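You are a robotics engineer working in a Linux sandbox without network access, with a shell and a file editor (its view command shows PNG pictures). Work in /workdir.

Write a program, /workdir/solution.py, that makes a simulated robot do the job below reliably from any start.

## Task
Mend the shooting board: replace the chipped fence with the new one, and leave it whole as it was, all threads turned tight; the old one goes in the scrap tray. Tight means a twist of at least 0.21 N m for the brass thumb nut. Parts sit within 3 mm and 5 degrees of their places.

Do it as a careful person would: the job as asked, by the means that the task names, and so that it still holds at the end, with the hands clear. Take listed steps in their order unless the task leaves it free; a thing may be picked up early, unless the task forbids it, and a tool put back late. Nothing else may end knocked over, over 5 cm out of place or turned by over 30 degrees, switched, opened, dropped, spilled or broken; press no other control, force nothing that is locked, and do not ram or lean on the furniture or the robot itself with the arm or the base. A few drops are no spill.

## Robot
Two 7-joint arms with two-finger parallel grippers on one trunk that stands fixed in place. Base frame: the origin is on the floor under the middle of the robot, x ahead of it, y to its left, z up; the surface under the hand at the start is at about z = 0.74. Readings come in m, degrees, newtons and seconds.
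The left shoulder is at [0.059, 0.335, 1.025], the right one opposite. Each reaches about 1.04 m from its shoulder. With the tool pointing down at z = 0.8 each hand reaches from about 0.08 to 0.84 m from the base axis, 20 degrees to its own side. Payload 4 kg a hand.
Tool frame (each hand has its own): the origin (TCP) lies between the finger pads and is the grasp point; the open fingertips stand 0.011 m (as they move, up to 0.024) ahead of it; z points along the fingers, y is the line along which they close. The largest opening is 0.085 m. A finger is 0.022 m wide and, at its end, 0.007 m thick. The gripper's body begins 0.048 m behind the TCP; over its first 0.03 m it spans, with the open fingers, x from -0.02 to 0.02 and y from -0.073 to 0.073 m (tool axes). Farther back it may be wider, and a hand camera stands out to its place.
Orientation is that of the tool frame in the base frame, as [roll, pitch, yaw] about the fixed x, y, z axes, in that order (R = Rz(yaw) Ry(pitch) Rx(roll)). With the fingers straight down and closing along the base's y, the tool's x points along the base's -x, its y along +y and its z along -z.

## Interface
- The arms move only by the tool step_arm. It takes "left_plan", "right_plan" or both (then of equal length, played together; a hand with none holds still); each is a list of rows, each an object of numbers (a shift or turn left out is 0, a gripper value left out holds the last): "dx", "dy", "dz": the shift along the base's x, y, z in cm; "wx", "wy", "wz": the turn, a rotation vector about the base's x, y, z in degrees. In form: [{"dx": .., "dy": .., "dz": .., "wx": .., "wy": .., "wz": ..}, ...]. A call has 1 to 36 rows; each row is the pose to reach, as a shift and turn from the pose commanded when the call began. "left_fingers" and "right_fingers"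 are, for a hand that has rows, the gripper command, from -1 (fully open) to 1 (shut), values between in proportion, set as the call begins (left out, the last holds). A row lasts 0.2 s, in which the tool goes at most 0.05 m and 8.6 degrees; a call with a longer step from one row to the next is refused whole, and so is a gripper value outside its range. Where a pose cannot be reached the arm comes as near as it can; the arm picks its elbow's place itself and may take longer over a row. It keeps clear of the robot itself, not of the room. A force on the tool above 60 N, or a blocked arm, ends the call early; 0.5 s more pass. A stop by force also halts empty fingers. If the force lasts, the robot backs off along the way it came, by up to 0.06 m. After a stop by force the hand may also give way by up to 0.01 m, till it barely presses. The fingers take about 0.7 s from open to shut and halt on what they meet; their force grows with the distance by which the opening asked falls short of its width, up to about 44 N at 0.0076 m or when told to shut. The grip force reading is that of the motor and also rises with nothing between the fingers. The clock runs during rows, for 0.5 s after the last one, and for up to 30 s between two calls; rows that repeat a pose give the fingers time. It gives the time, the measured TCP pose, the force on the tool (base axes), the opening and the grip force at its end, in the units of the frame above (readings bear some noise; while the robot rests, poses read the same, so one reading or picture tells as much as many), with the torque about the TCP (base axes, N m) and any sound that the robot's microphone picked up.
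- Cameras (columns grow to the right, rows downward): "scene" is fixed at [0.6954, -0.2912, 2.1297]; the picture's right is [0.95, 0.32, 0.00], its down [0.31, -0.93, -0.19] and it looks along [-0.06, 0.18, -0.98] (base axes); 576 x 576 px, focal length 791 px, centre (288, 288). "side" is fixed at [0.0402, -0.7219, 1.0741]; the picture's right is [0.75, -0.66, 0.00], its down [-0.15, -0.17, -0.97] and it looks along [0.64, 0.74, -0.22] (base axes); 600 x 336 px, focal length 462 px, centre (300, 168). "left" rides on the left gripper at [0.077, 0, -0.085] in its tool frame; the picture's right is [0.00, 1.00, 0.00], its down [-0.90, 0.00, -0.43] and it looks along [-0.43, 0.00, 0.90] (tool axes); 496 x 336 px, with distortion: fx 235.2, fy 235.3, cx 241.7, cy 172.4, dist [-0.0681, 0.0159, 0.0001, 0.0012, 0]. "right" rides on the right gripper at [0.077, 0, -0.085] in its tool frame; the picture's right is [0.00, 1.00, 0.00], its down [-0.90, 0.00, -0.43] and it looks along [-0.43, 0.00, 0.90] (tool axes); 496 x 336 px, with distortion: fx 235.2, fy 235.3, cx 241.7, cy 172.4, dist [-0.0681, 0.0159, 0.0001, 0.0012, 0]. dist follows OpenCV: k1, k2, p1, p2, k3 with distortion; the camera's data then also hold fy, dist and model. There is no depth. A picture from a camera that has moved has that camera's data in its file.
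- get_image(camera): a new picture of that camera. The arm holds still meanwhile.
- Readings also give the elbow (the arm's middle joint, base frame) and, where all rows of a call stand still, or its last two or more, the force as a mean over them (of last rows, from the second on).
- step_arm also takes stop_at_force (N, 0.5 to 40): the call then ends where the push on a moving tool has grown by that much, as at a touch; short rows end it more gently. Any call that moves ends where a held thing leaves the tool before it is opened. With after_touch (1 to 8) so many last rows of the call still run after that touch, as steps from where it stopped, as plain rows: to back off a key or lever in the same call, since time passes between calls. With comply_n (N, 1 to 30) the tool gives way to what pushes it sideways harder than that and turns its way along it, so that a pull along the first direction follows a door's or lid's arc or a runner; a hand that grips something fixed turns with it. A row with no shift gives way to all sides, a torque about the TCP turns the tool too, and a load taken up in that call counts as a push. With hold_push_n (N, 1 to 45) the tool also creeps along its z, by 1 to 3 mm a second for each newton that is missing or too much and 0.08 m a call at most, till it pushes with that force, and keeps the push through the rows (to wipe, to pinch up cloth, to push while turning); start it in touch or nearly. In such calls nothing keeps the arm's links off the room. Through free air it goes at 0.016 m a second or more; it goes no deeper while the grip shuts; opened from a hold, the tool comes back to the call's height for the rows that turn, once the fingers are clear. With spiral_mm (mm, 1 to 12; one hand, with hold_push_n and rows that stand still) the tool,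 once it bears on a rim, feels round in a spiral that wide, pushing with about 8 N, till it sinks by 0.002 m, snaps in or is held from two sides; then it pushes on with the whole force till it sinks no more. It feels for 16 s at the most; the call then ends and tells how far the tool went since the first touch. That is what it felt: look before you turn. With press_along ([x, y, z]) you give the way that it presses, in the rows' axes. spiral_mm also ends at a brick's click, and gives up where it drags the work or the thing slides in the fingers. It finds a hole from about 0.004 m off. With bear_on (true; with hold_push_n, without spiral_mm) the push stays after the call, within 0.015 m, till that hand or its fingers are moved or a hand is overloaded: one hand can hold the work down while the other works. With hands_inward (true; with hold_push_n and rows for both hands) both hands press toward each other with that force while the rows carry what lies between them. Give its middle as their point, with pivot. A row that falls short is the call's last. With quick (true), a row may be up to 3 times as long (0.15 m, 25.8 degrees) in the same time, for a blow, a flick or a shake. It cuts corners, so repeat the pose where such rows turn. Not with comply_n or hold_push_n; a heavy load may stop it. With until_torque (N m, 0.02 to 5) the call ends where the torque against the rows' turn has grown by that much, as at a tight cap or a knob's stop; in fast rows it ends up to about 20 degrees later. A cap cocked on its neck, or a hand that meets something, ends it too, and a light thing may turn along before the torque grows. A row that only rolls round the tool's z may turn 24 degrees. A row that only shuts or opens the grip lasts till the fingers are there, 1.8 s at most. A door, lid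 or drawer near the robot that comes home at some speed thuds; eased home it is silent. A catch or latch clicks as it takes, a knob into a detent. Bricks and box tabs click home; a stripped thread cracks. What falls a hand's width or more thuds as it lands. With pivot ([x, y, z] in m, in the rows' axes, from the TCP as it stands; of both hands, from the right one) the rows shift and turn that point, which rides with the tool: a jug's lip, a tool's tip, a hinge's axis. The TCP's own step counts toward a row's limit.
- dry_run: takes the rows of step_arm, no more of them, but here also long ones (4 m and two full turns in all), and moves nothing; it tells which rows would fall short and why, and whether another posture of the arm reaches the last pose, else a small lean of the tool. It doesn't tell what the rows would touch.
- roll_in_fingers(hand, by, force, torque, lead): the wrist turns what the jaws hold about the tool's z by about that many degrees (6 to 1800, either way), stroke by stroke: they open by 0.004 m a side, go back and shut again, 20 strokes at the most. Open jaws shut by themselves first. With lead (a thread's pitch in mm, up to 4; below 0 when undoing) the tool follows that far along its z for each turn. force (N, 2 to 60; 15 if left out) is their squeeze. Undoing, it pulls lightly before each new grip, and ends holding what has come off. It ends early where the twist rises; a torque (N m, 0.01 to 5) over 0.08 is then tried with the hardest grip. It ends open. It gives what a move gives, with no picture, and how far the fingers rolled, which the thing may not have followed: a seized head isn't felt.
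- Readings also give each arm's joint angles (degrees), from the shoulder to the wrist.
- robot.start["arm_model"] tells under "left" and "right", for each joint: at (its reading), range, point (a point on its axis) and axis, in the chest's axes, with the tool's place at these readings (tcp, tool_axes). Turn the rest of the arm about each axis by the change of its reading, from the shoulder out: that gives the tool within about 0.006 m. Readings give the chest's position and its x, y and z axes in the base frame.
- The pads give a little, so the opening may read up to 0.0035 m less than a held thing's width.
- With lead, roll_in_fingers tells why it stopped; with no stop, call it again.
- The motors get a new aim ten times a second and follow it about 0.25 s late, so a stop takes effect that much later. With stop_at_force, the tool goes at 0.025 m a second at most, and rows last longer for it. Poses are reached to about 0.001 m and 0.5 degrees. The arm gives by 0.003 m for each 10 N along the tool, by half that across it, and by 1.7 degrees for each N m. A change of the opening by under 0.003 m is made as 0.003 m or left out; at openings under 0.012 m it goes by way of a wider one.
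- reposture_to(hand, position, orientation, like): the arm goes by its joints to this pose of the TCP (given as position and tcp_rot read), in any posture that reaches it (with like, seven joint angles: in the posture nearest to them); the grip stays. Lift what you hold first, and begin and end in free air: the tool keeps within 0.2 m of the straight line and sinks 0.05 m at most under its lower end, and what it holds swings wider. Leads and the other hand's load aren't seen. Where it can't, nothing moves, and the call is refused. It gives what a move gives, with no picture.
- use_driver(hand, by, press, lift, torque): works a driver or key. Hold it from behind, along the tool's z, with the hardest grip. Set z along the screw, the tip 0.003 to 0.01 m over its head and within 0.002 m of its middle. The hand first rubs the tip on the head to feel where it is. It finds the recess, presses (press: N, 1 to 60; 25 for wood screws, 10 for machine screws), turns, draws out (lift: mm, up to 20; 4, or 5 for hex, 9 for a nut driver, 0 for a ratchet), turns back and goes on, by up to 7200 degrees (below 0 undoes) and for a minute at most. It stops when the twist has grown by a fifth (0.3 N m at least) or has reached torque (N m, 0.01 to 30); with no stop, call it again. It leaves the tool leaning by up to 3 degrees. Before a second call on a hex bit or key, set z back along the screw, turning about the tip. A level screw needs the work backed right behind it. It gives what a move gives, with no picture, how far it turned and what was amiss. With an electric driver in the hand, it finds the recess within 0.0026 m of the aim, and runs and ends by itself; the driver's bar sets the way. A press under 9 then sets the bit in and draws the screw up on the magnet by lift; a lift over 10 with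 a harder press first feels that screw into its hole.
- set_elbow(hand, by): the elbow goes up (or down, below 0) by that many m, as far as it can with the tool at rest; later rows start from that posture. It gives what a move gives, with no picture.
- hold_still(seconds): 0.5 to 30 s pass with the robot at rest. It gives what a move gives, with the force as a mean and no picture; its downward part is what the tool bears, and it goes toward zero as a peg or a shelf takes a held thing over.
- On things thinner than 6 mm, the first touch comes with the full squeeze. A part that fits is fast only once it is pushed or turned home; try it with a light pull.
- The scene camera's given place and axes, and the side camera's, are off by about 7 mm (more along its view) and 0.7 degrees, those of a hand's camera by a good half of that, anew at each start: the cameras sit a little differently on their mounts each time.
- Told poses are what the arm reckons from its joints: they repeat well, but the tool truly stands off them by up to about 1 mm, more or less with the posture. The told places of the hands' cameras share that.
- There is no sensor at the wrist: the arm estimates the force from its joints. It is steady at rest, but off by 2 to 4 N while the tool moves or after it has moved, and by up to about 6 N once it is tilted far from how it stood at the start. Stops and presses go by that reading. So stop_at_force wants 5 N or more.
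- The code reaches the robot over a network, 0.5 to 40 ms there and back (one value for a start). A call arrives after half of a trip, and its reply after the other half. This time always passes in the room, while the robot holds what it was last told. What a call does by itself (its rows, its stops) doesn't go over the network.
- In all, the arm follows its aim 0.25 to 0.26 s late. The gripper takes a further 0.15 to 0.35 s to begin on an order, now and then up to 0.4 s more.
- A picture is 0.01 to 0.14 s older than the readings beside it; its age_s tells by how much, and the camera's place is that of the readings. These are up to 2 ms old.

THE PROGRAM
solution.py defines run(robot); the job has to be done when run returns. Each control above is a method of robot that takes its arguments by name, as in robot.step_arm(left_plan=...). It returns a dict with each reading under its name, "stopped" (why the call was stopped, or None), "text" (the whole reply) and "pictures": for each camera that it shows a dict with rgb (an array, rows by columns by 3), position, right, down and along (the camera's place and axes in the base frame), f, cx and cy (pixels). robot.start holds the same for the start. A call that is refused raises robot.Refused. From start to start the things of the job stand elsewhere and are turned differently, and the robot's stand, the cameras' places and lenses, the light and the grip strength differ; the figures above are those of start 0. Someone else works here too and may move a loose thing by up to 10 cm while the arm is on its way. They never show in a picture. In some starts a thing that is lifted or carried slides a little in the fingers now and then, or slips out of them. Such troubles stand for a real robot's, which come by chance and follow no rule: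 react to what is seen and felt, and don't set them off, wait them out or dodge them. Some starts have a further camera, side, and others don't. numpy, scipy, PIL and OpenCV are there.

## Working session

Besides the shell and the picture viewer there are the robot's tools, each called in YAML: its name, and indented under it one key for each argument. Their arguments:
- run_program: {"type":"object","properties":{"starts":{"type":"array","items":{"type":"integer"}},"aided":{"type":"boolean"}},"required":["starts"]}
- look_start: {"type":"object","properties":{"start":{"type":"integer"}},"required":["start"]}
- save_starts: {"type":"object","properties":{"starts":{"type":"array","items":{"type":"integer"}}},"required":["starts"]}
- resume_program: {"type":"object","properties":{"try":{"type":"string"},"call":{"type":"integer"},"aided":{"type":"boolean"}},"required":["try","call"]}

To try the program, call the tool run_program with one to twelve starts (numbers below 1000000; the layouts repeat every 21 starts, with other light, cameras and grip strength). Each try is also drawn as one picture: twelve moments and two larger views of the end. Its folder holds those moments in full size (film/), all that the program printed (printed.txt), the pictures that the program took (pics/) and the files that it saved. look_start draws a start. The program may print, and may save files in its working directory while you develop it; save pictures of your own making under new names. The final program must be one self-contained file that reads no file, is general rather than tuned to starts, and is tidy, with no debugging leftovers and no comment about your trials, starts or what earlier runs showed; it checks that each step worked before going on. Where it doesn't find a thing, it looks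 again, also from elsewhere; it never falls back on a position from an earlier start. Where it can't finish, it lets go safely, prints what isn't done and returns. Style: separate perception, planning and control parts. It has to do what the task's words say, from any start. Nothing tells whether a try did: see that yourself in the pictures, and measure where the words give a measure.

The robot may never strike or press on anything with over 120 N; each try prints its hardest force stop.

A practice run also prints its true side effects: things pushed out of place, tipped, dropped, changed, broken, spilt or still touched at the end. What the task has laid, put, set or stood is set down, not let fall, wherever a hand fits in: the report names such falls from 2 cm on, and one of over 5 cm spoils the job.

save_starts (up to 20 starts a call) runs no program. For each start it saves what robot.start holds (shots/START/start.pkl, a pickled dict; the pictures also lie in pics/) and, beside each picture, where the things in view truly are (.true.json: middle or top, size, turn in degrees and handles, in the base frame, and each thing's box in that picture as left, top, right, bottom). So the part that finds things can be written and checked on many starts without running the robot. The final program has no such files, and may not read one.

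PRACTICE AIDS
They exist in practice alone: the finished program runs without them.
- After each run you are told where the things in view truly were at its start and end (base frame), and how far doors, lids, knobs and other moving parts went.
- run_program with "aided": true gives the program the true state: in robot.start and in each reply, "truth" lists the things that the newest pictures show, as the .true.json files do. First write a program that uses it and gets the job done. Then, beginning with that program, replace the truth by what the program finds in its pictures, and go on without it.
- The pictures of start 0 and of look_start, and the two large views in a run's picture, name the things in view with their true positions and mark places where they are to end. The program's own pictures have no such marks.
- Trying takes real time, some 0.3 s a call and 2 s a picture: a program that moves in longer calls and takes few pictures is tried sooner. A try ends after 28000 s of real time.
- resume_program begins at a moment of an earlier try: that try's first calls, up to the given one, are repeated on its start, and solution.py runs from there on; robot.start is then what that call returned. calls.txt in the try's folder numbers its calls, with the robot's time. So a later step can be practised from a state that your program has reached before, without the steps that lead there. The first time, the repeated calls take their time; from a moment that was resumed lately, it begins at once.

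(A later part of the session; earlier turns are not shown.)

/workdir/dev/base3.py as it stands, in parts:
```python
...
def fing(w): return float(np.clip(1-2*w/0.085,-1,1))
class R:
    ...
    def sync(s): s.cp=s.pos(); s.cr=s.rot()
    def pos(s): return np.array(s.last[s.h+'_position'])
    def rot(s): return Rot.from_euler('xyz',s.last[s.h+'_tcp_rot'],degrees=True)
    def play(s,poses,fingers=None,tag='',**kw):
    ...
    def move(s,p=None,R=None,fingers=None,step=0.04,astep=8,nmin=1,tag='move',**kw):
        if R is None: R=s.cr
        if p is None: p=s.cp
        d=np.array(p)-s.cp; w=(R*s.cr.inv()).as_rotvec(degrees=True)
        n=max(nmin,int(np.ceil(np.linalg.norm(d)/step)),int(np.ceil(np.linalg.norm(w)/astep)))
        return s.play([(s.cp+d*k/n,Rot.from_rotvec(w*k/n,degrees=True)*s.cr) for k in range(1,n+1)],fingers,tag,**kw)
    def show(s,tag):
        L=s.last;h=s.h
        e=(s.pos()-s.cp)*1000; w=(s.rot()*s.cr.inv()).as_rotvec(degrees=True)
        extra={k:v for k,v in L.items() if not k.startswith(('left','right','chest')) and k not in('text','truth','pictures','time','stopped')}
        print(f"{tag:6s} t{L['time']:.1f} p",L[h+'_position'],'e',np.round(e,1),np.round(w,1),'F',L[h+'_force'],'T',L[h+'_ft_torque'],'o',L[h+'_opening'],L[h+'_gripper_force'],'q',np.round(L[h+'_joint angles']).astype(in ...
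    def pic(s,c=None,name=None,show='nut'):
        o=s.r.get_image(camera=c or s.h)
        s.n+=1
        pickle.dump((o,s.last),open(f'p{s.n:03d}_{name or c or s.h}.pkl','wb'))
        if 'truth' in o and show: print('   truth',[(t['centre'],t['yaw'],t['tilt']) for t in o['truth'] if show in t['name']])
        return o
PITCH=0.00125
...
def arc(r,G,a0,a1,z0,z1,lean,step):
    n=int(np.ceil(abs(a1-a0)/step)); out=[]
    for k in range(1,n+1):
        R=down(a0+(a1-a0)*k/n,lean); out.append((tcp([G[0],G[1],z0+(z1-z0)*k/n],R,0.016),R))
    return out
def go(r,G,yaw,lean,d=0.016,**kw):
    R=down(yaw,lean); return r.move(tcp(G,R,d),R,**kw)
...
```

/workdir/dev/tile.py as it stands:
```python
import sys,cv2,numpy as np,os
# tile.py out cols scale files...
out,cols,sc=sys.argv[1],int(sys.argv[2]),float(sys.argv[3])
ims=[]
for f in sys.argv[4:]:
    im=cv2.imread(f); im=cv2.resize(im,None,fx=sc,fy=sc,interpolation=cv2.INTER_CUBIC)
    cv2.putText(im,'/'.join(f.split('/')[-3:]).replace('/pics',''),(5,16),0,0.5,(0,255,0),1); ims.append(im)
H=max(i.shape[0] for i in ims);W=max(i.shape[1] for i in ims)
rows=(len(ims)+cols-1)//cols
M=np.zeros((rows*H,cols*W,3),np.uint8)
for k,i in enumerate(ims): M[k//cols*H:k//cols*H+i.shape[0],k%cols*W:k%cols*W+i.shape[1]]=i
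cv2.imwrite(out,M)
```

```bash
cd /workdir && python3 - <<'E'
import json,glob
S={}
for s in range(21):
    T={}
    for f in glob.glob(f'shots/{s}/pics/*.true.json'):
        for t in json.load(open(f))['things']:
            if 'centre' in t: T[t['name']]=t
    b=T['shooting board']['centre']; n=T.get('new fence',{})
    import numpy as np
    fx,fy=b[0]+0.08,b[1]-0.07
    print(s,b[:2],'far dist',round(np.hypot(fx-0.06,fy+0.335),3),'near',round(np.hypot(fx-0.16,fy+0.335),3),'new',n.get('centre'),n.get('yaw'))
E
cat dev/base3.py > solution.py; cat >> solution.py <<'E'
def run(robot):
    r=R(robot)
    G=[0.6694,-0.0855]; z=0.8298
    lean=-8
    r.play(arc(r,G,-180,-230,z-0.0007,z-0.001,lean,8),tag='turn'); r.pic()
    z0=r.pos()[2]
    p=r.cp.copy()
    r.move(p+[0,0,0.003],step=0.001,tag='lift'); r.pic()
    r.move(p,step=0.001)
    r.move(fingers=fing(0.040),tag='open'); r.pic()
    z=0.8290; az=-160; H=120; lean=0
    go(r,[G[0],G[1],z],-230,0)
    a=-230
    for i in range(9):
        r.play(arc(r,G,a,az+H,z,z,lean,22),tag='back',quick=True)
        r.move(fingers=1,nmin=1,tag='grip')
        z1=z-PITCH*2*H/360
        o=r.play(arc(r,G,az+H,az-H,z-0.0005,z1-0.0005,lean,8),tag='turn',until_torque=0.25); z=z1
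        a=az-H
        r.pic()
        if o['stopped']: break
        if i<2:
            p=r.cp.copy()
            r.move(p+[0,0,0.003],step=0.001,tag='lift'); r.pic()
            r.move(p,step=0.001)
        r.move(fingers=fing(0.040),tag='open')
E
```

```text
0 [0.64, -0.015] far dist 0.706 near 0.613 new [0.644, -0.346, 0.752] -10.0
1 [0.64, -0.065] far dist 0.69 near 0.595 new [0.751, -0.366, 0.752] -26.0
2 [0.59, -0.065] far dist 0.642 near 0.548 new [0.532, -0.393, 0.752] -137.0
3 [0.69, -0.015] far dist 0.753 near 0.659 new [0.747, -0.285, 0.752] -112.0
4 [0.59, 0.035] far dist 0.68 near 0.592 new [0.457, -0.234, 0.752] -60.0
5 [0.59, 0.035] far dist 0.68 near 0.592 new [0.557, -0.276, 0.752] 65.0
6 [0.69, -0.065] far dist 0.738 near 0.642 new [0.617, -0.373, 0.752] 32.0
7 [0.59, 0.035] far dist 0.68 near 0.592 new [0.742, -0.245, 0.752] -82.0
8 [0.64, -0.065] far dist 0.69 near 0.595 new [0.578, -0.348, 0.752] 25.0
9 [0.69, -0.065] far dist 0.738 near 0.642 new [0.553, -0.356, 0.752] 20.0
10 [0.64, 0.085] far dist 0.747 near 0.66 new [0.568, -0.2, 0.752] 71.0
11 [0.64, -0.115] far dist 0.677 near 0.58 new [0.727, -0.436, 0.752] -170.0
12 [0.69, -0.115] far dist 0.726 near 0.628 new [0.781, -0.425, 0.752] -158.0
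13 [0.64, 0.035] far dist 0.725 near 0.635 new [0.597, -0.207, 0.752] 91.0
14 [0.69, -0.065] far dist 0.738 near 0.642 new [0.567, -0.385, 0.752] -170.0
15 [0.59, 0.035] far dist 0.68 near 0.592 new [0.575, -0.281, 0.752] -33.0
16 [0.69, -0.115] far dist 0.726 near 0.628 new [0.723, -0.474, 0.752] 140.0
17 [0.64, -0.065] far dist 0.69 near 0.595 new [0.671, -0.325, 0.752] 111.0
18 [0.59, -0.015] far dist 0.659 near 0.568 new [0.575, -0.316, 0.752] 35.0
19 [0.59, 0.035] far dist 0.68 near 0.592 new [0.469, -0.213, 0.752] 76.0
20 [0.69, -0.065] far dist 0.738 near 0.642 new [0.748, -0.388, 0.752] -145.0
```

resume_program:
  try: "runs/009_start3"
  call: 348
  aided: true

```text
start 3: the program ran to its end; ended at 559 s after 12 calls; force stops 0; side effects: shoot nut0 is still touched; picture: runs/010_start3/film.png
truly, at the start (base frame, m): new fence middle [0.747, -0.285, 0.752], turned -112.0 degrees; clamping bar middle [0.72, -0.085, 0.803], turned -90.0 degrees; brass thumb nut middle [0.67, -0.085, 0.818], turned -90.0 degrees; brass thumb nut middle [0.77, -0.085, 0.818], turned -90.0 degrees; chipped fence middle [0.72, -0.085, 0.784], turned -90.0 degrees; scrap tray top [0.695, 0.247, 0.746], turned -90.0 degrees; shooting board middle [0.69, -0.015, 0.781], turned -90.0 degrees; scrap tray middle [0.695, 0.247, 0.756], turned -90.0 degrees
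truly, at the end (base frame, m): new fence middle [0.721, -0.085, 0.784], turned -90.0 degrees; clamping bar middle [0.719, -0.084, 0.803], turned -90.0 degrees; brass thumb nut middle [0.67, -0.085, 0.825], turned -113.0 degrees; brass thumb nut middle [0.5, -0.049, 0.748], turned 96.0 degrees; chipped fence middle [0.47, 0.06, 0.752], turned -90.0 degrees; scrap tray top [0.695, 0.247, 0.746], turned -90.0 degrees; shooting board middle [0.69, -0.015, 0.781], turned -90.0 degrees; shooting board leaflet middle [0.971, 0.07, 0.873], turned -89.0 degrees; scrap tray middle [0.695, 0.247, 0.756], turned -90.0 degrees
turn   t546.0 p [0.6683, -0.0831, 0.8455] e [0.3 0.7 0.9] [ 0.2 -0.1  0.3] F [-2.6, -4.0, 0.9] T [0.15, -0.22, 0.06] o 0.029 32.9 q [ 38  58  31  55 -20  69 -64]  
   truth [([0.67, -0.085, 0.826], -36.0, 0), ([0.5, -0.049, 0.748], 96.0, 0)]
lift   t547.4 p [0.6683, -0.0831, 0.8455] e [ 0.3  0.7 -2.1] [ 0.1 -0.1  0.3] F [-0.9, -3.7, -2.8] T [0.16, -0.24, 0.01] o 0.029 33.1 q [ 38  58  31  55 -20  69 -64]  
   truth [([0.67, -0.085, 0.826], -36.0, 0), ([0.5, -0.049, 0.748], 96.0, 0)]
move   t548.7 p [0.6683, -0.083, 0.8455] e [0.3 0.8 0.9] [ 0.1 -0.1  0.2] F [-2.4, -4.0, 1.3] T [0.09, -0.14, -0.01] o 0.029 32.9 q [ 38  58  31  55 -20  69 -64]  
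open   t550.3 p [0.6682, -0.083, 0.8454] e [0.2 0.8 0.8] [ 0.1 -0.1  0.2] F [-1.1, -0.7, -0.2] T [0.17, -0.14, 0.06] o 0.0403 0.2 q [ 38  58  31  55 -20  69 -64]  
   truth [([0.67, -0.085, 0.826], -36.0, 0), ([0.5, -0.049, 0.748], 96.0, 0)]
move   t551.0 p [0.6697, -0.0826, 0.8448] e [ 0.3  2.9 -0.2] [-0.2 -0.1  0.4] F [-0.4, 1.7, -0.3] T [-0.05, -0.1, 0.02] o 0.0403 0.1 q [ 32  59  27  50 -24  75 -60]  
back   t554.4 p [0.67, -0.0847, 0.8447] e [ 0.6  0.8 -0.3] [-0.1 -0.2  0.5] F [-0.8, 1.4, -1.2] T [-0.17, -0.15, -0.07] o 0.0403 0.1 q [  6  67 -52  48  48  81  98]  
grip   t555.8 p [0.6696, -0.085, 0.8445] e [ 0.2  0.5 -0.5] [-0.2 -0.1  0.5] F [-1.3, -0.2, -0.1] T [-0.19, -0.07, -0.07] o 0.03 32.6 q [  6  67 -52  48  48  81  98]  
turn   t559.1 p [0.6705, -0.0848, 0.8443] e [1.1 0.7 0.6] [  0.2   0.2 163.3] F [1.1, -1.4, 0.2] T [-0.08, 0.08, 0.17] o 0.03 33.1 q [  9  64 -40  48  36  78  25] stopped in row 11 (right hand): the torque grew by the amoun 
   truth [([0.67, -0.085, 0.825], -113.0, 0), ([0.5, -0.049, 0.748], 96.0, 0)]
```

```bash
cd /workdir && R=runs/009_start3/pics; python3 dev/tile.py out/a.png 2 2 runs/008_start3/pics/302_right.png $R/304_right.png $R/360_right.png $R/363_right.png $R/381_right.png $R/384_right.png
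```

```text
(no output)
```

View /workdir/out/a.png

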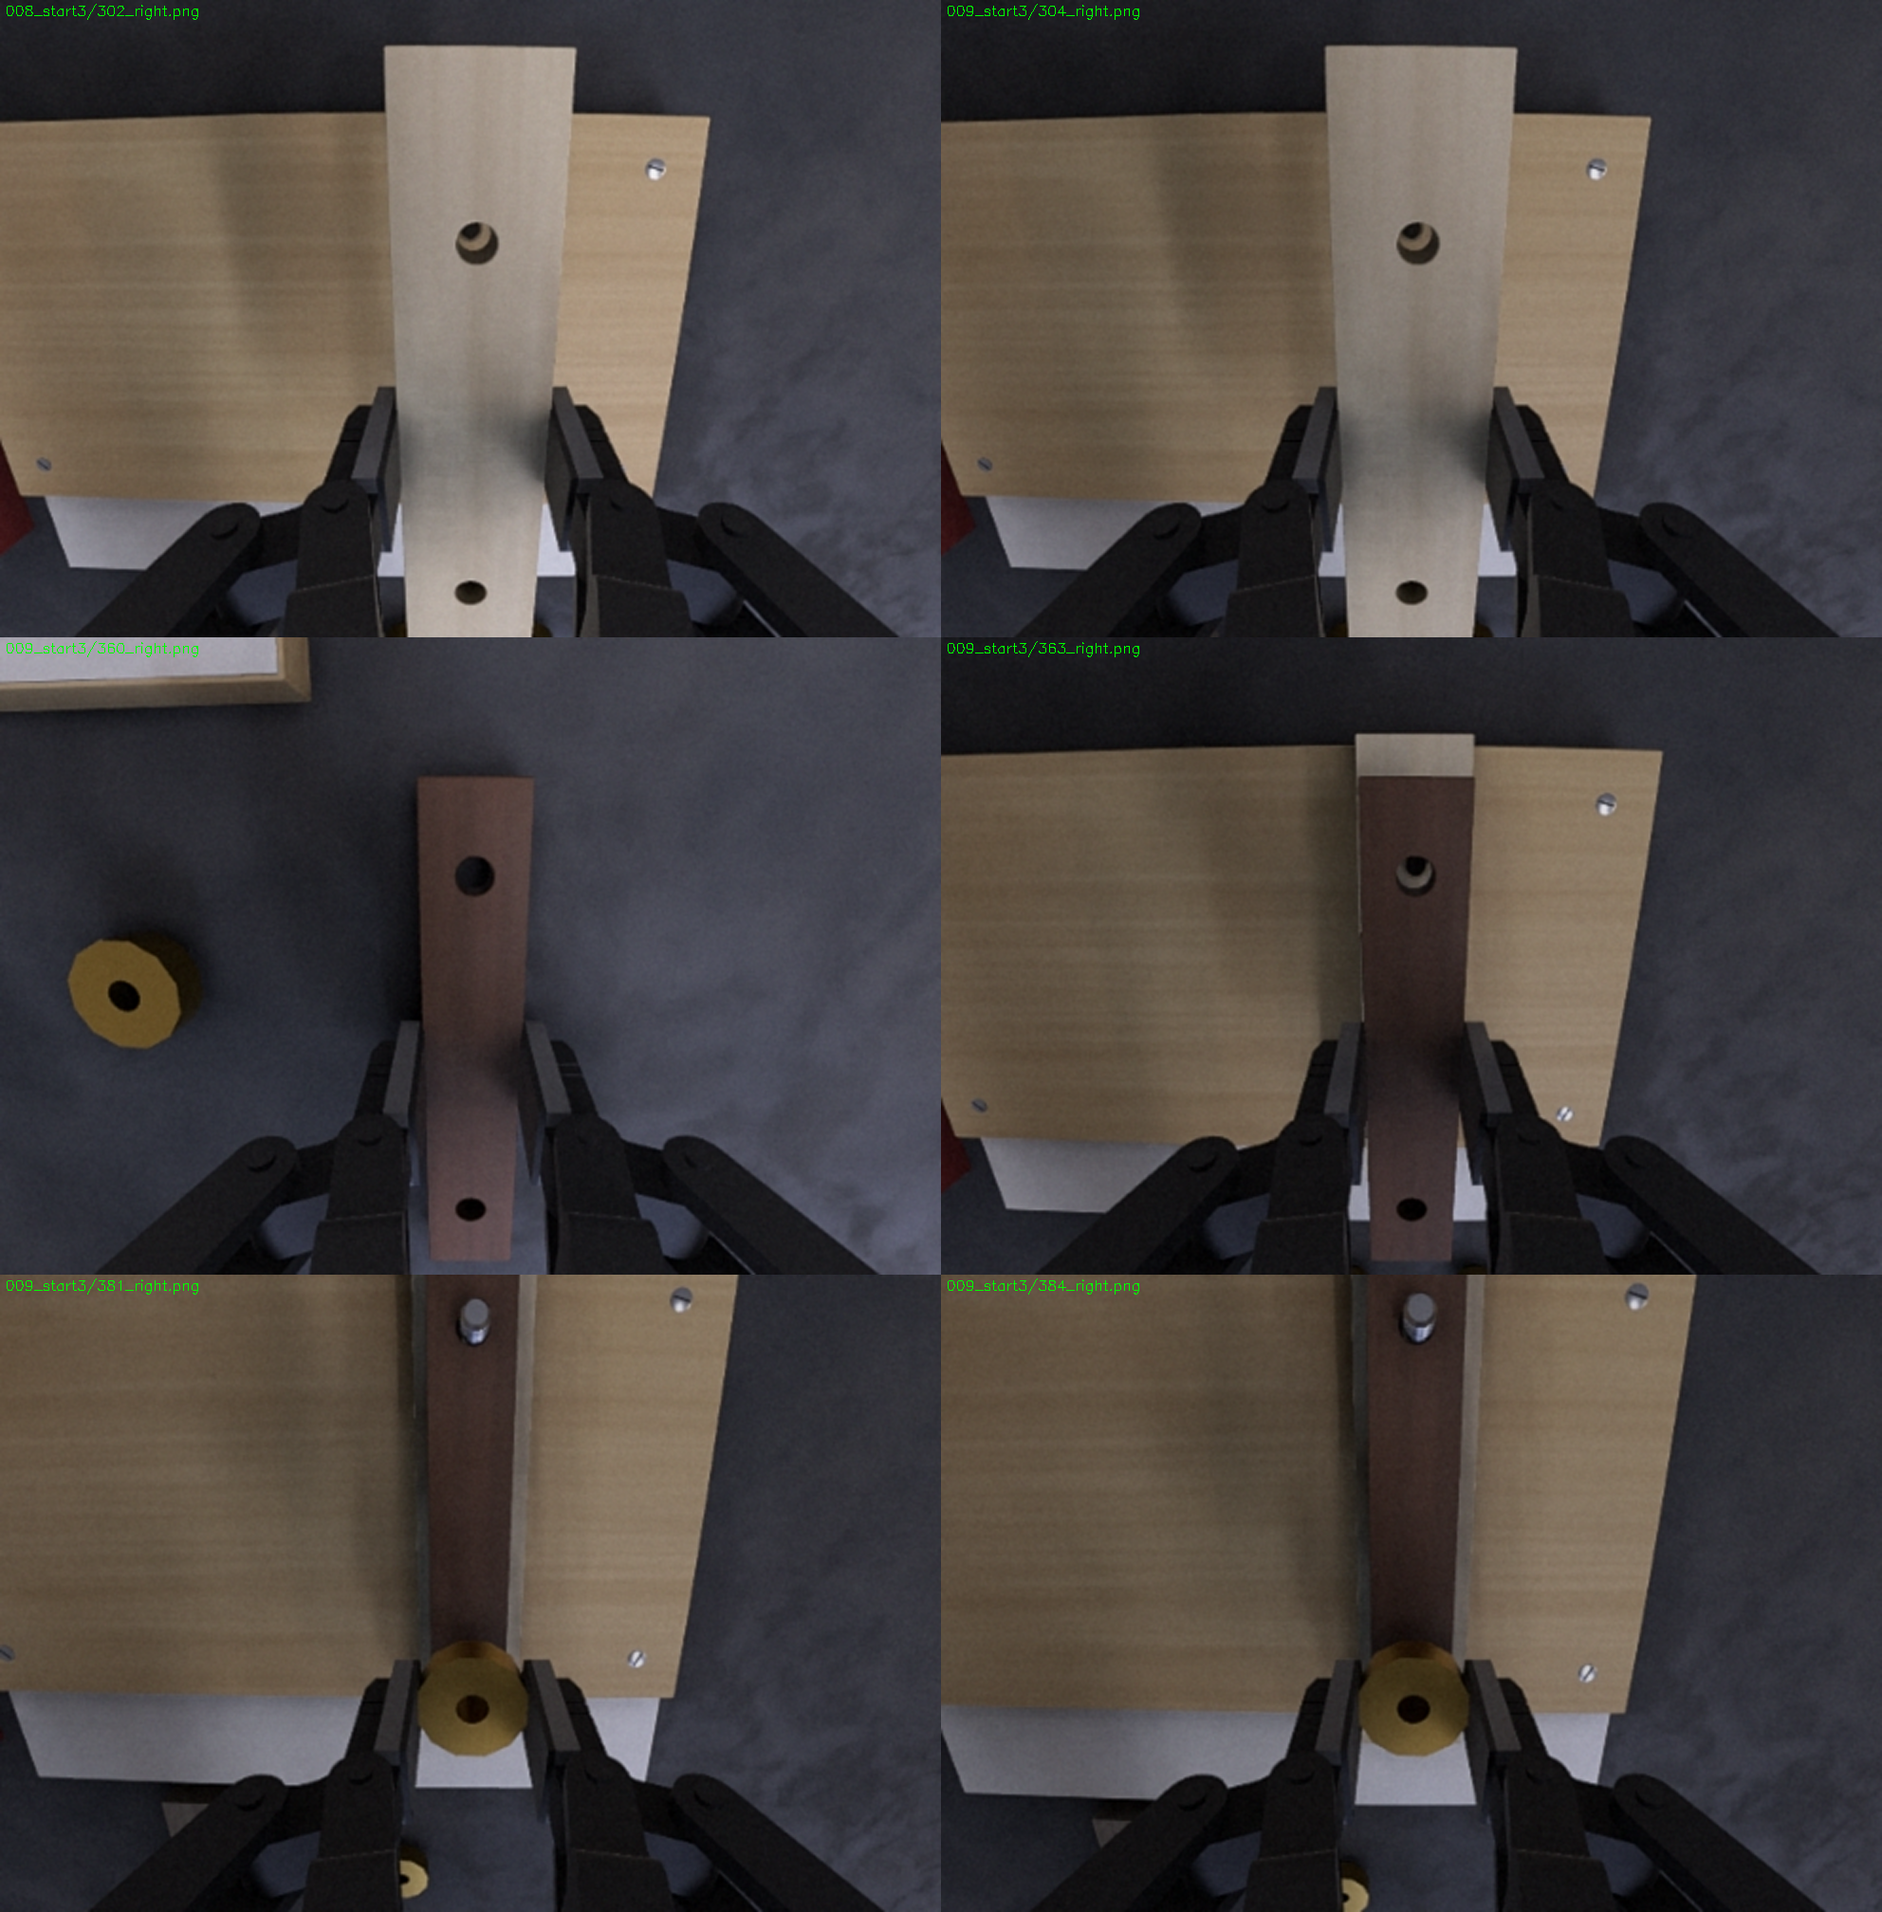

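```bash
cd /workdir && cat > dev/colstat.py <<'E'
import pickle,json,glob,numpy as np,cv2
from scipy.spatial.transform import Rotation as Rot
def proj(pic,X):
    R=np.array([pic['right'],pic['down'],pic['along']]); c=(X-np.array(pic['position']))@R.T
    x=c[:,:2]/c[:,2:]
    if 'dist' in pic:
        k1,k2,p1,p2,k3=pic['dist']; r=(x**2).sum(1,keepdims=True); x=x*(1+k1*r+k2*r*r)
    return x*pic['f']+[pic['cx'],pic['cy']]
res={}
for s in range(40):
    st=pickle.load(open(f'shots/{s}/start.pkl','rb'))
    T={}
    for f in glob.glob(f'shots/{s}/pics/*.true.json'):
        for t in json.load(open(f))['things']:
            if 'centre' in t: T[t['name']]=t
    b=np.array(T['shooting board']['centre']); b[2]=0
    nf=T['new fence']
    pts=dict(wood=b+[[0.03,0.08,0.772],[0.05,0.03,0.772],[0.0,0.1,0.772]],strip=b+[[-0.09,0.08,0.758],[-0.09,0,0.758],[-0.09,-0.1,0.758]],
      tray=b+[[0.005,0.262,0.746],[0.05,0.262,0.746],[-0.04,0.262,0.746]],bar=b+[[0.03,-0.07,0.81],[0.04,-0.07,0.81],[0.02,-0.07,0.81]],
      new=np.array(nf['centre'])+[[0,0,0.012],[0.005,0,0.012],[0,0.005,0.012]],table=b+[[-0.2,0.1,0.74],[-0.2,0,0.74],[-0.2,-0.1,0.74]],
      nut=b+[[-0.01,-0.07,0.827],[-0.03,-0.07,0.827],[-0.02,-0.06,0.827],[-0.02,-0.08,0.827]],old=b+[[-0.052,-0.07,0.796],[-0.052,-0.065,0.796],[0.112,-0.07,0.796]])
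    for c in('left','right','scene'):
        pic=st['pictures'][c]; im=cv2.blur(pic['rgb'].astype(np.float32),(3,3))+4
        F=np.dstack([np.log(im.mean(2)),np.log(im[...,0]/im[...,1]),np.log(im[...,1]/im[...,2])])
        L=F[...,0]; m=(L>np.log(35))&(L<np.log(110))
        ref=np.median(F[m],axis=0)
        res.setdefault((c!='scene','ref'),[]).append(ref)
        for k,P in pts.items():
            u=np.round(proj(pic,P)).astype(int)
            if (u<0).any() or (u[:,0]>=im.shape[1]).any() or (u[:,1]>=(im.shape[0] if c=='scene' else 200)).any(): continue
            res.setdefault((c!='scene',k),[]).append(np.median(F[u[:,1],u[:,0]],axis=0)-ref)
for k in sorted(res):
    a=np.array(res[k]); print(k,len(a),*[np.round(np.percentile(a[:,i],[5,25,50,75,95]),2) for i in range(3)])
E
python3 dev/colstat.py
```

```text
(False, 'bar') 40 [-0.21 -0.12 -0.05 -0.    0.27] [0.13 0.27 0.3  0.31 0.32] [0.2  0.22 0.24 0.26 0.28]
(False, 'new') 40 [0.24 1.04 1.07 1.11 1.16] [0.02 0.07 0.08 0.08 0.09] [0.06 0.19 0.2  0.2  0.21]
(False, 'nut') 40 [-0.09  0.16  0.27  0.53  0.75] [0.16 0.18 0.22 0.23 0.26] [0.25 0.38 0.51 0.59 0.71]
(False, 'old') 40 [-0.24  0.14  0.24  0.32  0.65] [0.04 0.06 0.08 0.1  0.16] [0.08 0.1  0.11 0.15 0.26]
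(False, 'ref') 40 [3.92 3.96 3.99 4.07 4.17] [-0.09 -0.05 -0.03  0.    0.07] [-0.18 -0.16 -0.13 -0.1  -0.05]
(False, 'strip') 40 [0.95 1.   1.04 1.08 1.11] [0.   0.02 0.02 0.03 0.03] [0.04 0.05 0.06 0.07 0.07]
(False, 'table') 40 [-0.12 -0.09 -0.06 -0.04  0.  ] [-0.02 -0.01 -0.01 -0.    0.01] [-0.03 -0.02 -0.01 -0.01  0.01]
(False, 'tray') 40 [-0.06  0.02  0.08  0.29  0.99] [-0.    0.52  0.83  0.87  0.91] [0.   0.04 0.06 0.07 0.08]
(False, 'wood') 40 [0.68 0.75 0.78 0.83 0.87] [0.06 0.15 0.16 0.17 0.17] [0.12 0.33 0.33 0.34 0.35]
(True, 'bar') 1 [-0.14 -0.14 -0.14 -0.14 -0.14] [0.3 0.3 0.3 0.3 0.3] [0.28 0.28 0.28 0.28 0.28]
(True, 'new') 32 [1.01 1.05 1.08 1.12 1.17] [0.06 0.07 0.08 0.08 0.09] [0.19 0.2  0.2  0.21 0.21]
(True, 'nut') 19 [0.09 0.18 0.34 0.5  0.64] [0.21 0.23 0.23 0.25 0.29] [0.59 0.71 0.75 0.79 0.84]
(True, 'ref') 80 [3.97 4.02 4.09 4.17 4.29] [-0.08 -0.05 -0.03 -0.01  0.03] [-0.17 -0.15 -0.14 -0.11 -0.06]
(True, 'strip') 75 [0.98 1.04 1.08 1.13 1.21] [0.01 0.02 0.02 0.03 0.03] [0.06 0.06 0.07 0.07 0.09]
(True, 'table') 71 [-0.15 -0.09 -0.    0.07  0.16] [-0.02 -0.01 -0.   -0.    0.01] [-0.02 -0.01 -0.   -0.    0.01]
(True, 'tray') 5 [-0.    0.17  0.21  0.25  0.26] [0.86 0.88 0.88 0.88 0.92] [0.07 0.07 0.08 0.08 0.09]
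(True, 'wood') 6 [0.72 0.75 0.78 0.84 0.87] [0.14 0.15 0.17 0.17 0.18] [0.34 0.34 0.35 0.35 0.35]
```

```bash
mkdir -p /workdir/src && cd /workdir && cat > src/p1_geometry.py <<'E'
"""Mend a shooting board: swap its chipped fence for the new one and tighten the thumb nuts again.

The file has five parts: geometry, perception (pictures to poses), planning (poses to hand paths),
control (hand paths to robot calls) and the job itself. Lengths are in metres, angles in degrees.
"""
import cv2
import numpy as np
from scipy.optimize import least_squares
from scipy.spatial.transform import Rotation

# ======================================================================================================
# Geometry
# ======================================================================================================
# A pose is a 4 x 4 matrix. A thing's frame lies in the middle of its underside, z up, x along a fence.

TABLE_Z = 0.74
UP = np.array([0.0, 0.0, 1.0])


def pose(position=(0, 0, 0), rotation=None):
    matrix = np.eye(4)
    matrix[:3, 3] = position
    if rotation is not None:
        matrix[:3, :3] = rotation.as_matrix()
    return matrix


def spin(axis, angle):
    return pose(rotation=Rotation.from_euler(axis, angle, degrees=True))


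def level(x, y, z, yaw=0.0):
    return pose((x, y, z)) @ spin("z", yaw)


def inverse(frame):
    return np.linalg.inv(frame)


def place_of(frame):
    return frame[:3, 3].copy()


def yaw_of(frame):
    return np.degrees(np.arctan2(frame[1, 0], frame[0, 0]))


def tilt_of(frame):
    return np.degrees(np.arccos(np.clip(frame[2, 2], -1, 1)))


def wrap(angle, period=360.0):
    return (angle + period / 2) % period - period / 2


def transform(frame, points):
    return np.asarray(points) @ frame[:3, :3].T + frame[:3, 3]


def difference(frame, origin):
    """Shift and rotation vector, in base axes, that lead from origin to frame."""
    turn = Rotation.from_matrix(frame[:3, :3] @ origin[:3, :3].T).as_rotvec(degrees=True)
    return np.concatenate([frame[:3, 3] - origin[:3, 3], turn])


def displaced(frame, step):
    """The frame after a shift and a turn about its own origin, both in base axes."""
    moved = frame.copy()
    moved[:3, 3] += step[:3]
    if len(step) == 6:
        moved[:3, :3] = Rotation.from_rotvec(step[3:], degrees=True).as_matrix() @ frame[:3, :3]
    return moved


def raised(frame, height):
    return displaced(frame, UP * height)


def rectangle(x0, x1, y0, y1):
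    return np.array([[x0, y0], [x1, y0], [x1, y1], [x0, y1]])


def oblong(length, width):
    return rectangle(-length / 2, length / 2, -width / 2, width / 2)


def circle(radius, centre=(0, 0), corners=24):
    angles = np.linspace(0, 2 * np.pi, corners, endpoint=False)
    return np.column_stack([np.cos(angles), np.sin(angles)]) * radius + centre


def sides_of(polygon):
    """Unit direction, outward normal and length of each side of a counter-clockwise polygon."""
    along = np.roll(polygon, -1, axis=0) - polygon
    lengths = np.linalg.norm(along, axis=1)
    along = along / lengths[:, None]
    return along, np.column_stack([along[:, 1], -along[:, 0]]), lengths


class Slab:
    """An upright convex prism; without height, an outline drawn on a top face."""

    def __init__(self, polygon, bottom, top, weight=1.0):
        self.polygon, self.bottom, self.top, self.weight = polygon, bottom, top, weight

    def blocks(self, eye, points, margin):
        """Which lines of sight from eye to points pass through the slab, grown by margin."""
        _, outward, _ = sides_of(self.polygon)
        normals = np.vstack([np.column_stack([outward, np.zeros(len(outward))]), UP, -UP])
        offsets = np.concatenate([(outward * self.polygon).sum(axis=1), [self.top, -self.bottom]]) + margin
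        rate = (points - eye) @ normals.T
        rate[np.abs(rate) < 1e-12] = 1e-12
        crossing = (offsets - normals @ eye) / rate
        enter = np.where(rate < 0, crossing, 0.0).max(axis=1)
        leave = np.where(rate > 0, crossing, 1.0).min(axis=1)
        return np.maximum(enter, 0.0) < np.minimum(leave, 1.0)


class Shape:
    """Slabs, with points sampled along their upper and lower outlines."""

    def __init__(self, slabs, spacing=0.004):
        self.solids = [slab for slab in slabs if slab.top > slab.bottom]
        rows = []
        for slab in slabs:
            levels = [(slab.top, slab.bottom), (slab.bottom, slab.top)][:1 + (slab.top > slab.bottom)]
            for corner, along, outward, length in zip(slab.polygon, *sides_of(slab.polygon)):
                count = max(1, round(length / spacing))
                for share in (np.arange(count) + 0.5) / count:
                    for z, other in levels:
                        rows.append([*(corner + along * length * share), z, *along, 0, *outward, 0,
                                     other - z, slab.weight])
        rows = np.array(rows)
        self.points, self.tangents, self.normals = rows[:, 0:3], rows[:, 3:6], rows[:, 6:9]
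        self.rises, self.weights = rows[:, 9], rows[:, 10]

    def blocks(self, frame, eye, points, margin):
        to_local = inverse(frame)
        eye, points = transform(to_local, eye), transform(to_local, points)
        return np.any([slab.blocks(eye, points, margin) for slab in self.solids], axis=0)
E
cat > src/p2_perception.py <<'E'


# ======================================================================================================
# Perception
# ======================================================================================================

# Surfaces as log brightness, log red/green and log green/blue, each less that of the table top.
PALETTE = {
    "table": (0.0, 0.0, 0.0),
    "wood": (0.75, 0.165, 0.34),
    "white": (1.05, 0.02, 0.06),
    "pale": (1.05, 0.08, 0.20),
    "grey": (0.25, 0.07, 0.14),
    "brown": (0.0, 0.30, 0.25),
    "brass": (0.4, 0.23, 0.72),
    "red": (0.1, 0.85, 0.07),
}
PALETTE_SPREAD = np.array([0.4, 0.05, 0.07])


class Kind:
    """A kind of thing: its shape, its size and the coloured patches it shows from above."""

    def __init__(self, name, size, slabs, patches, period, spacing=0.004):
        self.name, self.patches, self.period = name, patches, period
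        self.length, self.width, self.height = size
        self.outline = oblong(self.length, self.width)
        self.shape = Shape(slabs, spacing)


STUD_SPAN = 0.10
STUD_LINE = (0.03, -0.07)
STUD_TOP = 0.082
BOARD_TOP = 0.032
PITCH = 0.00125


def drilled_block(name, size, colour):
    outline, height = oblong(*size[:2]), size[2]
    holes = [Slab(circle(0.0046, (x, 0), 16), height, height) for x in (-STUD_SPAN / 2, STUD_SPAN / 2)]
    return Kind(name, size, [Slab(outline, 0, height)] + holes, [(outline, colour)], 180, 0.003)


def shooting_board():
    runway, deck = rectangle(-0.12, -0.06, -0.165, 0.165), rectangle(-0.06, 0.12, -0.165, 0.165)
    screws = [Slab(circle(0.004, (x, y), 10), BOARD_TOP, BOARD_TOP, 0.5)
              for x in (-0.04, 0.10) for y in (-0.145, 0.145)]
    return Kind("shooting board", (0.24, 0.33, BOARD_TOP),
                [Slab(runway, 0, 0.018, 0.1), Slab(deck, 0, BOARD_TOP)] + screws,
                [(runway, "white"), (deck, "wood")], 360)


BOARD = shooting_board()
OLD_FENCE = drilled_block("chipped fence", (0.178, 0.038, 0.024), "grey")
NEW_FENCE = drilled_block("new fence", (0.178, 0.038, 0.024), "pale")
BAR = drilled_block("clamping bar", (0.144, 0.026, 0.014), "brown")
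NUT = Kind("thumb nut", (0.0293, 0.0293, 0.017),
           [Slab(circle(0.0147, corners=36), 0, 0.017), Slab(circle(0.0042, corners=16), 0.017, 0.017)],
           [(circle(0.0147), "brass")], 0)
TRAY = Kind("scrap tray", (0.23, 0.12, 0.032),
            [Slab(oblong(0.23, 0.12), 0, 0.032), Slab(oblong(0.218, 0.108), 0.032, 0.032, 0.3)],
            [(oblong(0.23, 0.12), "red")], 180)


def fingertip(opening):
    """How far the fingertips stand ahead of the TCP; they swing forward as they close."""
    return np.sqrt(0.0573 ** 2 - (opening / 2 - 0.0054) ** 2) - 0.0328


def finger_slabs(opening):
    """Generous boxes round both fingers, in the tool frame."""
    gap, tip = opening / 2, fingertip(opening)
    slabs = []
    for depth, inner, outer, back, front in ((0.012, gap - 0.0005, gap + 0.009, -0.03, tip + 0.001),
                                             (0.015, gap + 0.002, gap + 0.021, -0.06, tip - 0.012),
                                             (0.021, min(gap, 0.022) - 0.004, 0.078, -0.08, tip - 0.036)):
        slabs += [Slab(rectangle(-depth, depth, inner, outer), back, front),
                  Slab(rectangle(-depth, depth, -outer, -inner), back, front)]
    return slabs


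class View:
    """A picture and its camera. For a hand's camera, tool and opening tell where the fingers are."""

    def __init__(self, picture, mount=np.eye(4), tool=None, opening=None):
        self.rgb = picture["rgb"].astype(np.float32)
        self.told = pose(picture["position"])
        axes = np.column_stack([picture["right"], picture["down"], picture["along"]])
        self.told[:3, :3] = Rotation.from_matrix(axes).as_matrix()
        self.camera = self.told @ mount
        self.focal = np.array([picture["f"], picture.get("fy", picture["f"])])
        self.centre = np.array([picture["cx"], picture["cy"]]) - 0.5
        self.distortion = picture.get("dist") or (0, 0, 0, 0, 0)
        self.tool, self.opening = tool, opening
        red, green, blue = np.moveaxis(self.rgb, 2, 0)
        self.opponent = np.dstack([(red + green + blue) / 3, red - green, (red + green) / 2 - blue])
        self._labels = None

    def project(self, points):
        local = transform(inverse(self.camera), points)
        depth = np.maximum(local[:, 2], 1e-3)
        x, y = np.clip(local[:, 0] / depth, -2, 2), np.clip(local[:, 1] / depth, -2, 2)
        k1, k2, p1, p2, k3 = self.distortion
        r2 = x * x + y * y
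        radial = 1 + r2 * (k1 + r2 * (k2 + r2 * k3))
        return np.column_stack([x * radial + 2 * p1 * x * y + p2 * (r2 + 2 * x * x),
                                y * radial + 2 * p2 * x * y + p1 * (r2 + 2 * y * y)]) * self.focal + self.centre

    def sees(self, points, others=(), border=4):
        """Which points lie in the picture, hidden neither by the fingers nor by others, (kind, pose) pairs."""
        pixels, eye = self.project(points), place_of(self.camera)
        seen = np.all((pixels > border) & (pixels < np.array(self.rgb.shape[1::-1]) - 1 - border), axis=1)
        if self.tool is not None and seen.any():
            to_tool = inverse(self.tool)
            local = transform(to_tool, points[seen])
            seen[seen] = ~np.any([slab.blocks(transform(to_tool, eye), local, 0.001)
                                  for slab in finger_slabs(self.opening)], axis=0)
        for kind, frame in others:
            seen &= ~kind.shape.blocks(frame, eye, points, 0.0015)
        return seen

    def labels(self):
        """For each pixel, the index of the nearest surface of the palette."""
        if self._labels is None:
            smooth = cv2.GaussianBlur(self.rgb, (0, 0), 1.0) + 4
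            tones = np.log(np.dstack([smooth.mean(axis=2), smooth[..., 0] / smooth[..., 1],
                                      smooth[..., 1] / smooth[..., 2]]))
            dim = tones[(tones[..., 0] > np.log(35)) & (tones[..., 0] < np.log(110))]
            if len(dim):
                warmth = dim[:, 1] + dim[:, 2]
                tones -= np.median(dim[warmth < np.percentile(warmth, 15) + 0.1], axis=0)
            misfit = [(((tones - surface) / PALETTE_SPREAD) ** 2).sum(axis=2) for surface in PALETTE.values()]
            self._labels = np.argmin(misfit, axis=0).astype(np.uint8)
        return self._labels

    def surfaces_at(self, points, others=()):
        """The palette index at each point, -1 where the point cannot be seen."""
        seen = self.sees(points, others, border=1)
        column, row = np.rint(self.project(points[seen])).astype(int).T
        found = np.full(len(points), -1)
        found[seen] = self.labels()[row, column]
        return found

    def edge_offsets(self, pixels, normals, reach):
        """Distance along each normal to the likeliest edge within reach pixels; NaN where there is none."""
        steps = np.arange(-reach - 2, reach + 2.01, 0.5)
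        tangents = normals[:, ::-1] * (1, -1)
        profiles = 0
        for aside in (-1, 0, 1):
            grid = ((pixels + aside * tangents)[:, None] + steps[:, None] * normals[:, None]).astype(np.float32)
            profiles = profiles + cv2.remap(self.opponent, grid[..., 0], grid[..., 1], cv2.INTER_CUBIC,
                                            borderMode=cv2.BORDER_REPLICATE) / 3
        slope = (profiles[:, 3:-1] + profiles[:, 4:] - profiles[:, 1:-3] - profiles[:, :-4]) / 3
        strength = np.linalg.norm(slope, axis=2)
        before, here, after = strength[:, :-2], strength[:, 1:-1], strength[:, 2:]
        steps = steps[3:-3]
        merit = np.where((here > before) & (here >= after) & (here > 3.0),
                         np.sqrt(here) * np.exp(-(steps / reach) ** 2), 0)
        rows, best = np.arange(len(pixels)), merit.argmax(axis=1)
        before, here, after = before[rows, best], here[rows, best], after[rows, best]
        offsets = steps[best] + 0.25 * (after - before) / np.maximum(2 * here - before - after, 1e-6)
        return np.where(merit[rows, best] > 0, offsets, np.nan)


class Fit:
    """A fitted pose; support is the share of the visible outline that lies on edges of the picture."""

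    def __init__(self, frame, support=0.0, count=0):
        self.frame, self.support, self.count = frame, support, count


def outline_in(view, kind, frame, others):
    """The visible outline points of a thing, with their pixels, image normals and weights."""
    shape, eye = kind.shape, place_of(view.camera)
    to_eye = transform(inverse(frame), eye) - shape.points
    side_shows = ((to_eye * shape.normals).sum(axis=1) > 0) & (shape.rises != 0)
    points = transform(frame, shape.points)
    keep = side_shows | ((shape.rises <= 0) & (to_eye[:, 2] > 0))
    keep &= view.sees(points, others) & ~shape.blocks(frame, eye, points, -0.0003)
    points = points[keep]
    pixels = view.project(points)
    tangents = view.project(points + 1e-4 * shape.tangents[keep] @ frame[:3, :3].T) - pixels
    normals = tangents[:, ::-1] * (1, -1) / np.maximum(np.linalg.norm(tangents, axis=1), 1e-9)[:, None]
    across = view.project(points + shape.rises[keep, None] * frame[:3, 2]) - pixels
    face = np.abs((across * normals).sum(axis=1))
    weights = shape.weights[keep] * np.where(shape.rises[keep] > 0, 0.3, 1.0)
    weights[side_shows[keep] & (face > 0.4) & (face < 3.0)] *= 0.1    # two edges blur into one there
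    return points, pixels, normals, weights


def fit_pose(view, kind, guess, spread, others=(), reaches=(10, 7, 5, 3, 2, 2)):
    """Move a thing from guess until its outline lies on the picture's edges.

    spread is how far the guess may be off: along and about the thing's own x, y and z.
    """
    axes = np.kron(np.eye(2), guess[:3, :3].T)
    prior = axes.T @ np.diag(1 / np.square(spread)) @ axes
    frame = guess
    for reach in reaches:
        points, pixels, normals, weights = outline_in(view, kind, frame, others)
        if len(points) < 12:
            return Fit(frame)
        offsets = view.edge_offsets(pixels, normals, reach)
        found, offsets = np.isfinite(offsets), np.nan_to_num(offsets)
        pull = np.column_stack([((view.project(points + 1e-5 * axis) - pixels) * normals).sum(axis=1) / 1e-5
                                for axis in np.eye(3)])
        jacobian = np.hstack([pull, np.radians(np.cross(points - place_of(frame), pull))])
        step, strayed = np.zeros(6), difference(frame, guess)
        for scale in (reach / 2, reach / 4, reach / 6):
            trust = found * weights / (1 + ((offsets - jacobian @ step) / scale) ** 2) ** 2 / (reach / 3) ** 2
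            step = np.linalg.solve(jacobian.T @ (trust[:, None] * jacobian) + prior,
                                   jacobian.T @ (trust * offsets) - prior @ strayed)
        frame = displaced(frame, step)
    on_edge = found & (np.abs(offsets - jacobian @ step) < 0.9)
    return Fit(frame, weights[on_edge].sum() / weights.sum(), weights[on_edge].sum())
E
cat > dev/t_util.py <<'E'
import pickle,glob,json,sys,os,numpy as np,cv2
src=''.join(open(f).read() for f in sorted(glob.glob('/workdir/src/p[12]*.py')))
exec(compile(src,'core','exec'))
def toolof(L,h='right'): return pose(L[h+'_position'],Rotation.from_euler('xyz',L[h+'_tcp_rot'],degrees=True))
def load(f,mount=np.eye(4)):
    o,L=pickle.load(open(f,'rb'))
    c=list(o['pictures'])[0]
    v=View(o['pictures'][c],mount,toolof(L,c),L[c+'_opening']) if c in('left','right') else View(o['pictures'][c])
    v.truth=o.get('truth',[]); v.name=f
    return v
KINDS={'new fence':NEW_FENCE,'chipped fence':OLD_FENCE,'clamping bar':BAR,'brass thumb nut':NUT,'shooting board':BOARD,'scrap tray':TRAY}
def things(truth):
    out=[]
    for t in truth:
        if t['name'] in KINDS and 'centre' in t:
            k=KINDS[t['name']]; c=t['centre']
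            out.append((k,level(c[0],c[1],0.74 if k is BOARD else c[2]-k.height/2,t['yaw']+90)))
    return out
def draw(v,items,sc=2,fingers=True):
    im=cv2.resize(v.rgb[...,::-1].astype(np.uint8),None,fx=sc,fy=sc,interpolation=cv2.INTER_CUBIC)
    if fingers and v.tool is not None:
        g=np.mgrid[-0.3:0.3:0.002,-0.35:0.35:0.002].reshape(2,-1).T; P=transform(v.camera,np.c_[g,np.full(len(g),0.25)])
        m=~v.sees(P); 
        for u in v.project(P[m]): 
            x,y=((u+0.5)*sc).astype(int)
            if 0<=x<im.shape[1] and 0<=y<im.shape[0]: im[y,x]=(255,0,255)
    for i,(k,f) in enumerate(items):
        P,px,n,w=outline_in(v,k,f,[it for j,it in enumerate(items) if j!=i and it[0] is not BOARD and (k is BOARD or it[1][2,3]>f[2,3]+0.005)])
        for u,ww in zip(px,w): cv2.circle(im,tuple(np.round(((u+0.5)*sc-0.5)*16).astype(int)),14,(0,255,0) if ww>0.4 else (0,128,255),-1,cv2.LINE_AA,4)
    cv2.putText(im,getattr(v,'name','')[-30:],(5,16),0,0.5,(0,255,255),1)
    return im
def sheet(ims,cols,out='/workdir/out/a.png'):
    H=max(i.shape[0] for i in ims);W=max(i.shape[1] for i in ims)
    M=np.zeros(((len(ims)+cols-1)//cols*H,cols*W,3),np.uint8)
    for k,i in enumerate(ims): M[k//cols*H:k//cols*H+i.shape[0],k%cols*W:k%cols*W+i.shape[1]]=i
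    cv2.imwrite(out,M)
E
cat > dev/t1.py <<'E'
exec(open('/workdir/dev/t_util.py').read())
import time
ims=[]
for n,f in enumerate(sorted(glob.glob('runs/007_start3/p*right.pkl'))):
    v=load(f); T=things(v.truth)
    b=level(0.69,-0.015,0.74)
    oth=[t for t in T if t[0] is not BOARD and t[0] is not TRAY]
    t=time.time()
    F=fit_pose(v,BOARD,b,[.01,.01,.005,1,1,2],oth,(12,10,7,5,3,2,2))
    print(f[-14:],np.round(place_of(v.tool),3),round(yaw_of(v.tool)),np.round(difference(F.frame,b)*[1e3,1e3,1e3,1,1,1],2),round(F.support,2),round(F.count),round(time.time()-t,2))
    if n in(0,6,24,28,33,42): ims.append(draw(v,[(BOARD,F.frame)]+oth))
sheet(ims,2)
E
python3 dev/t1.py
```

```text
Traceback (most recent call last):
  File "/workdir/dev/t1.py", line 5, in <module>
    v=load(f); T=things(v.truth)
  File "<string>", line 8, in load
  File "core", line 233, in __init__
ValueError: The truth value of an array with more than one element is ambiguous. Use a.any() or a.all()
```

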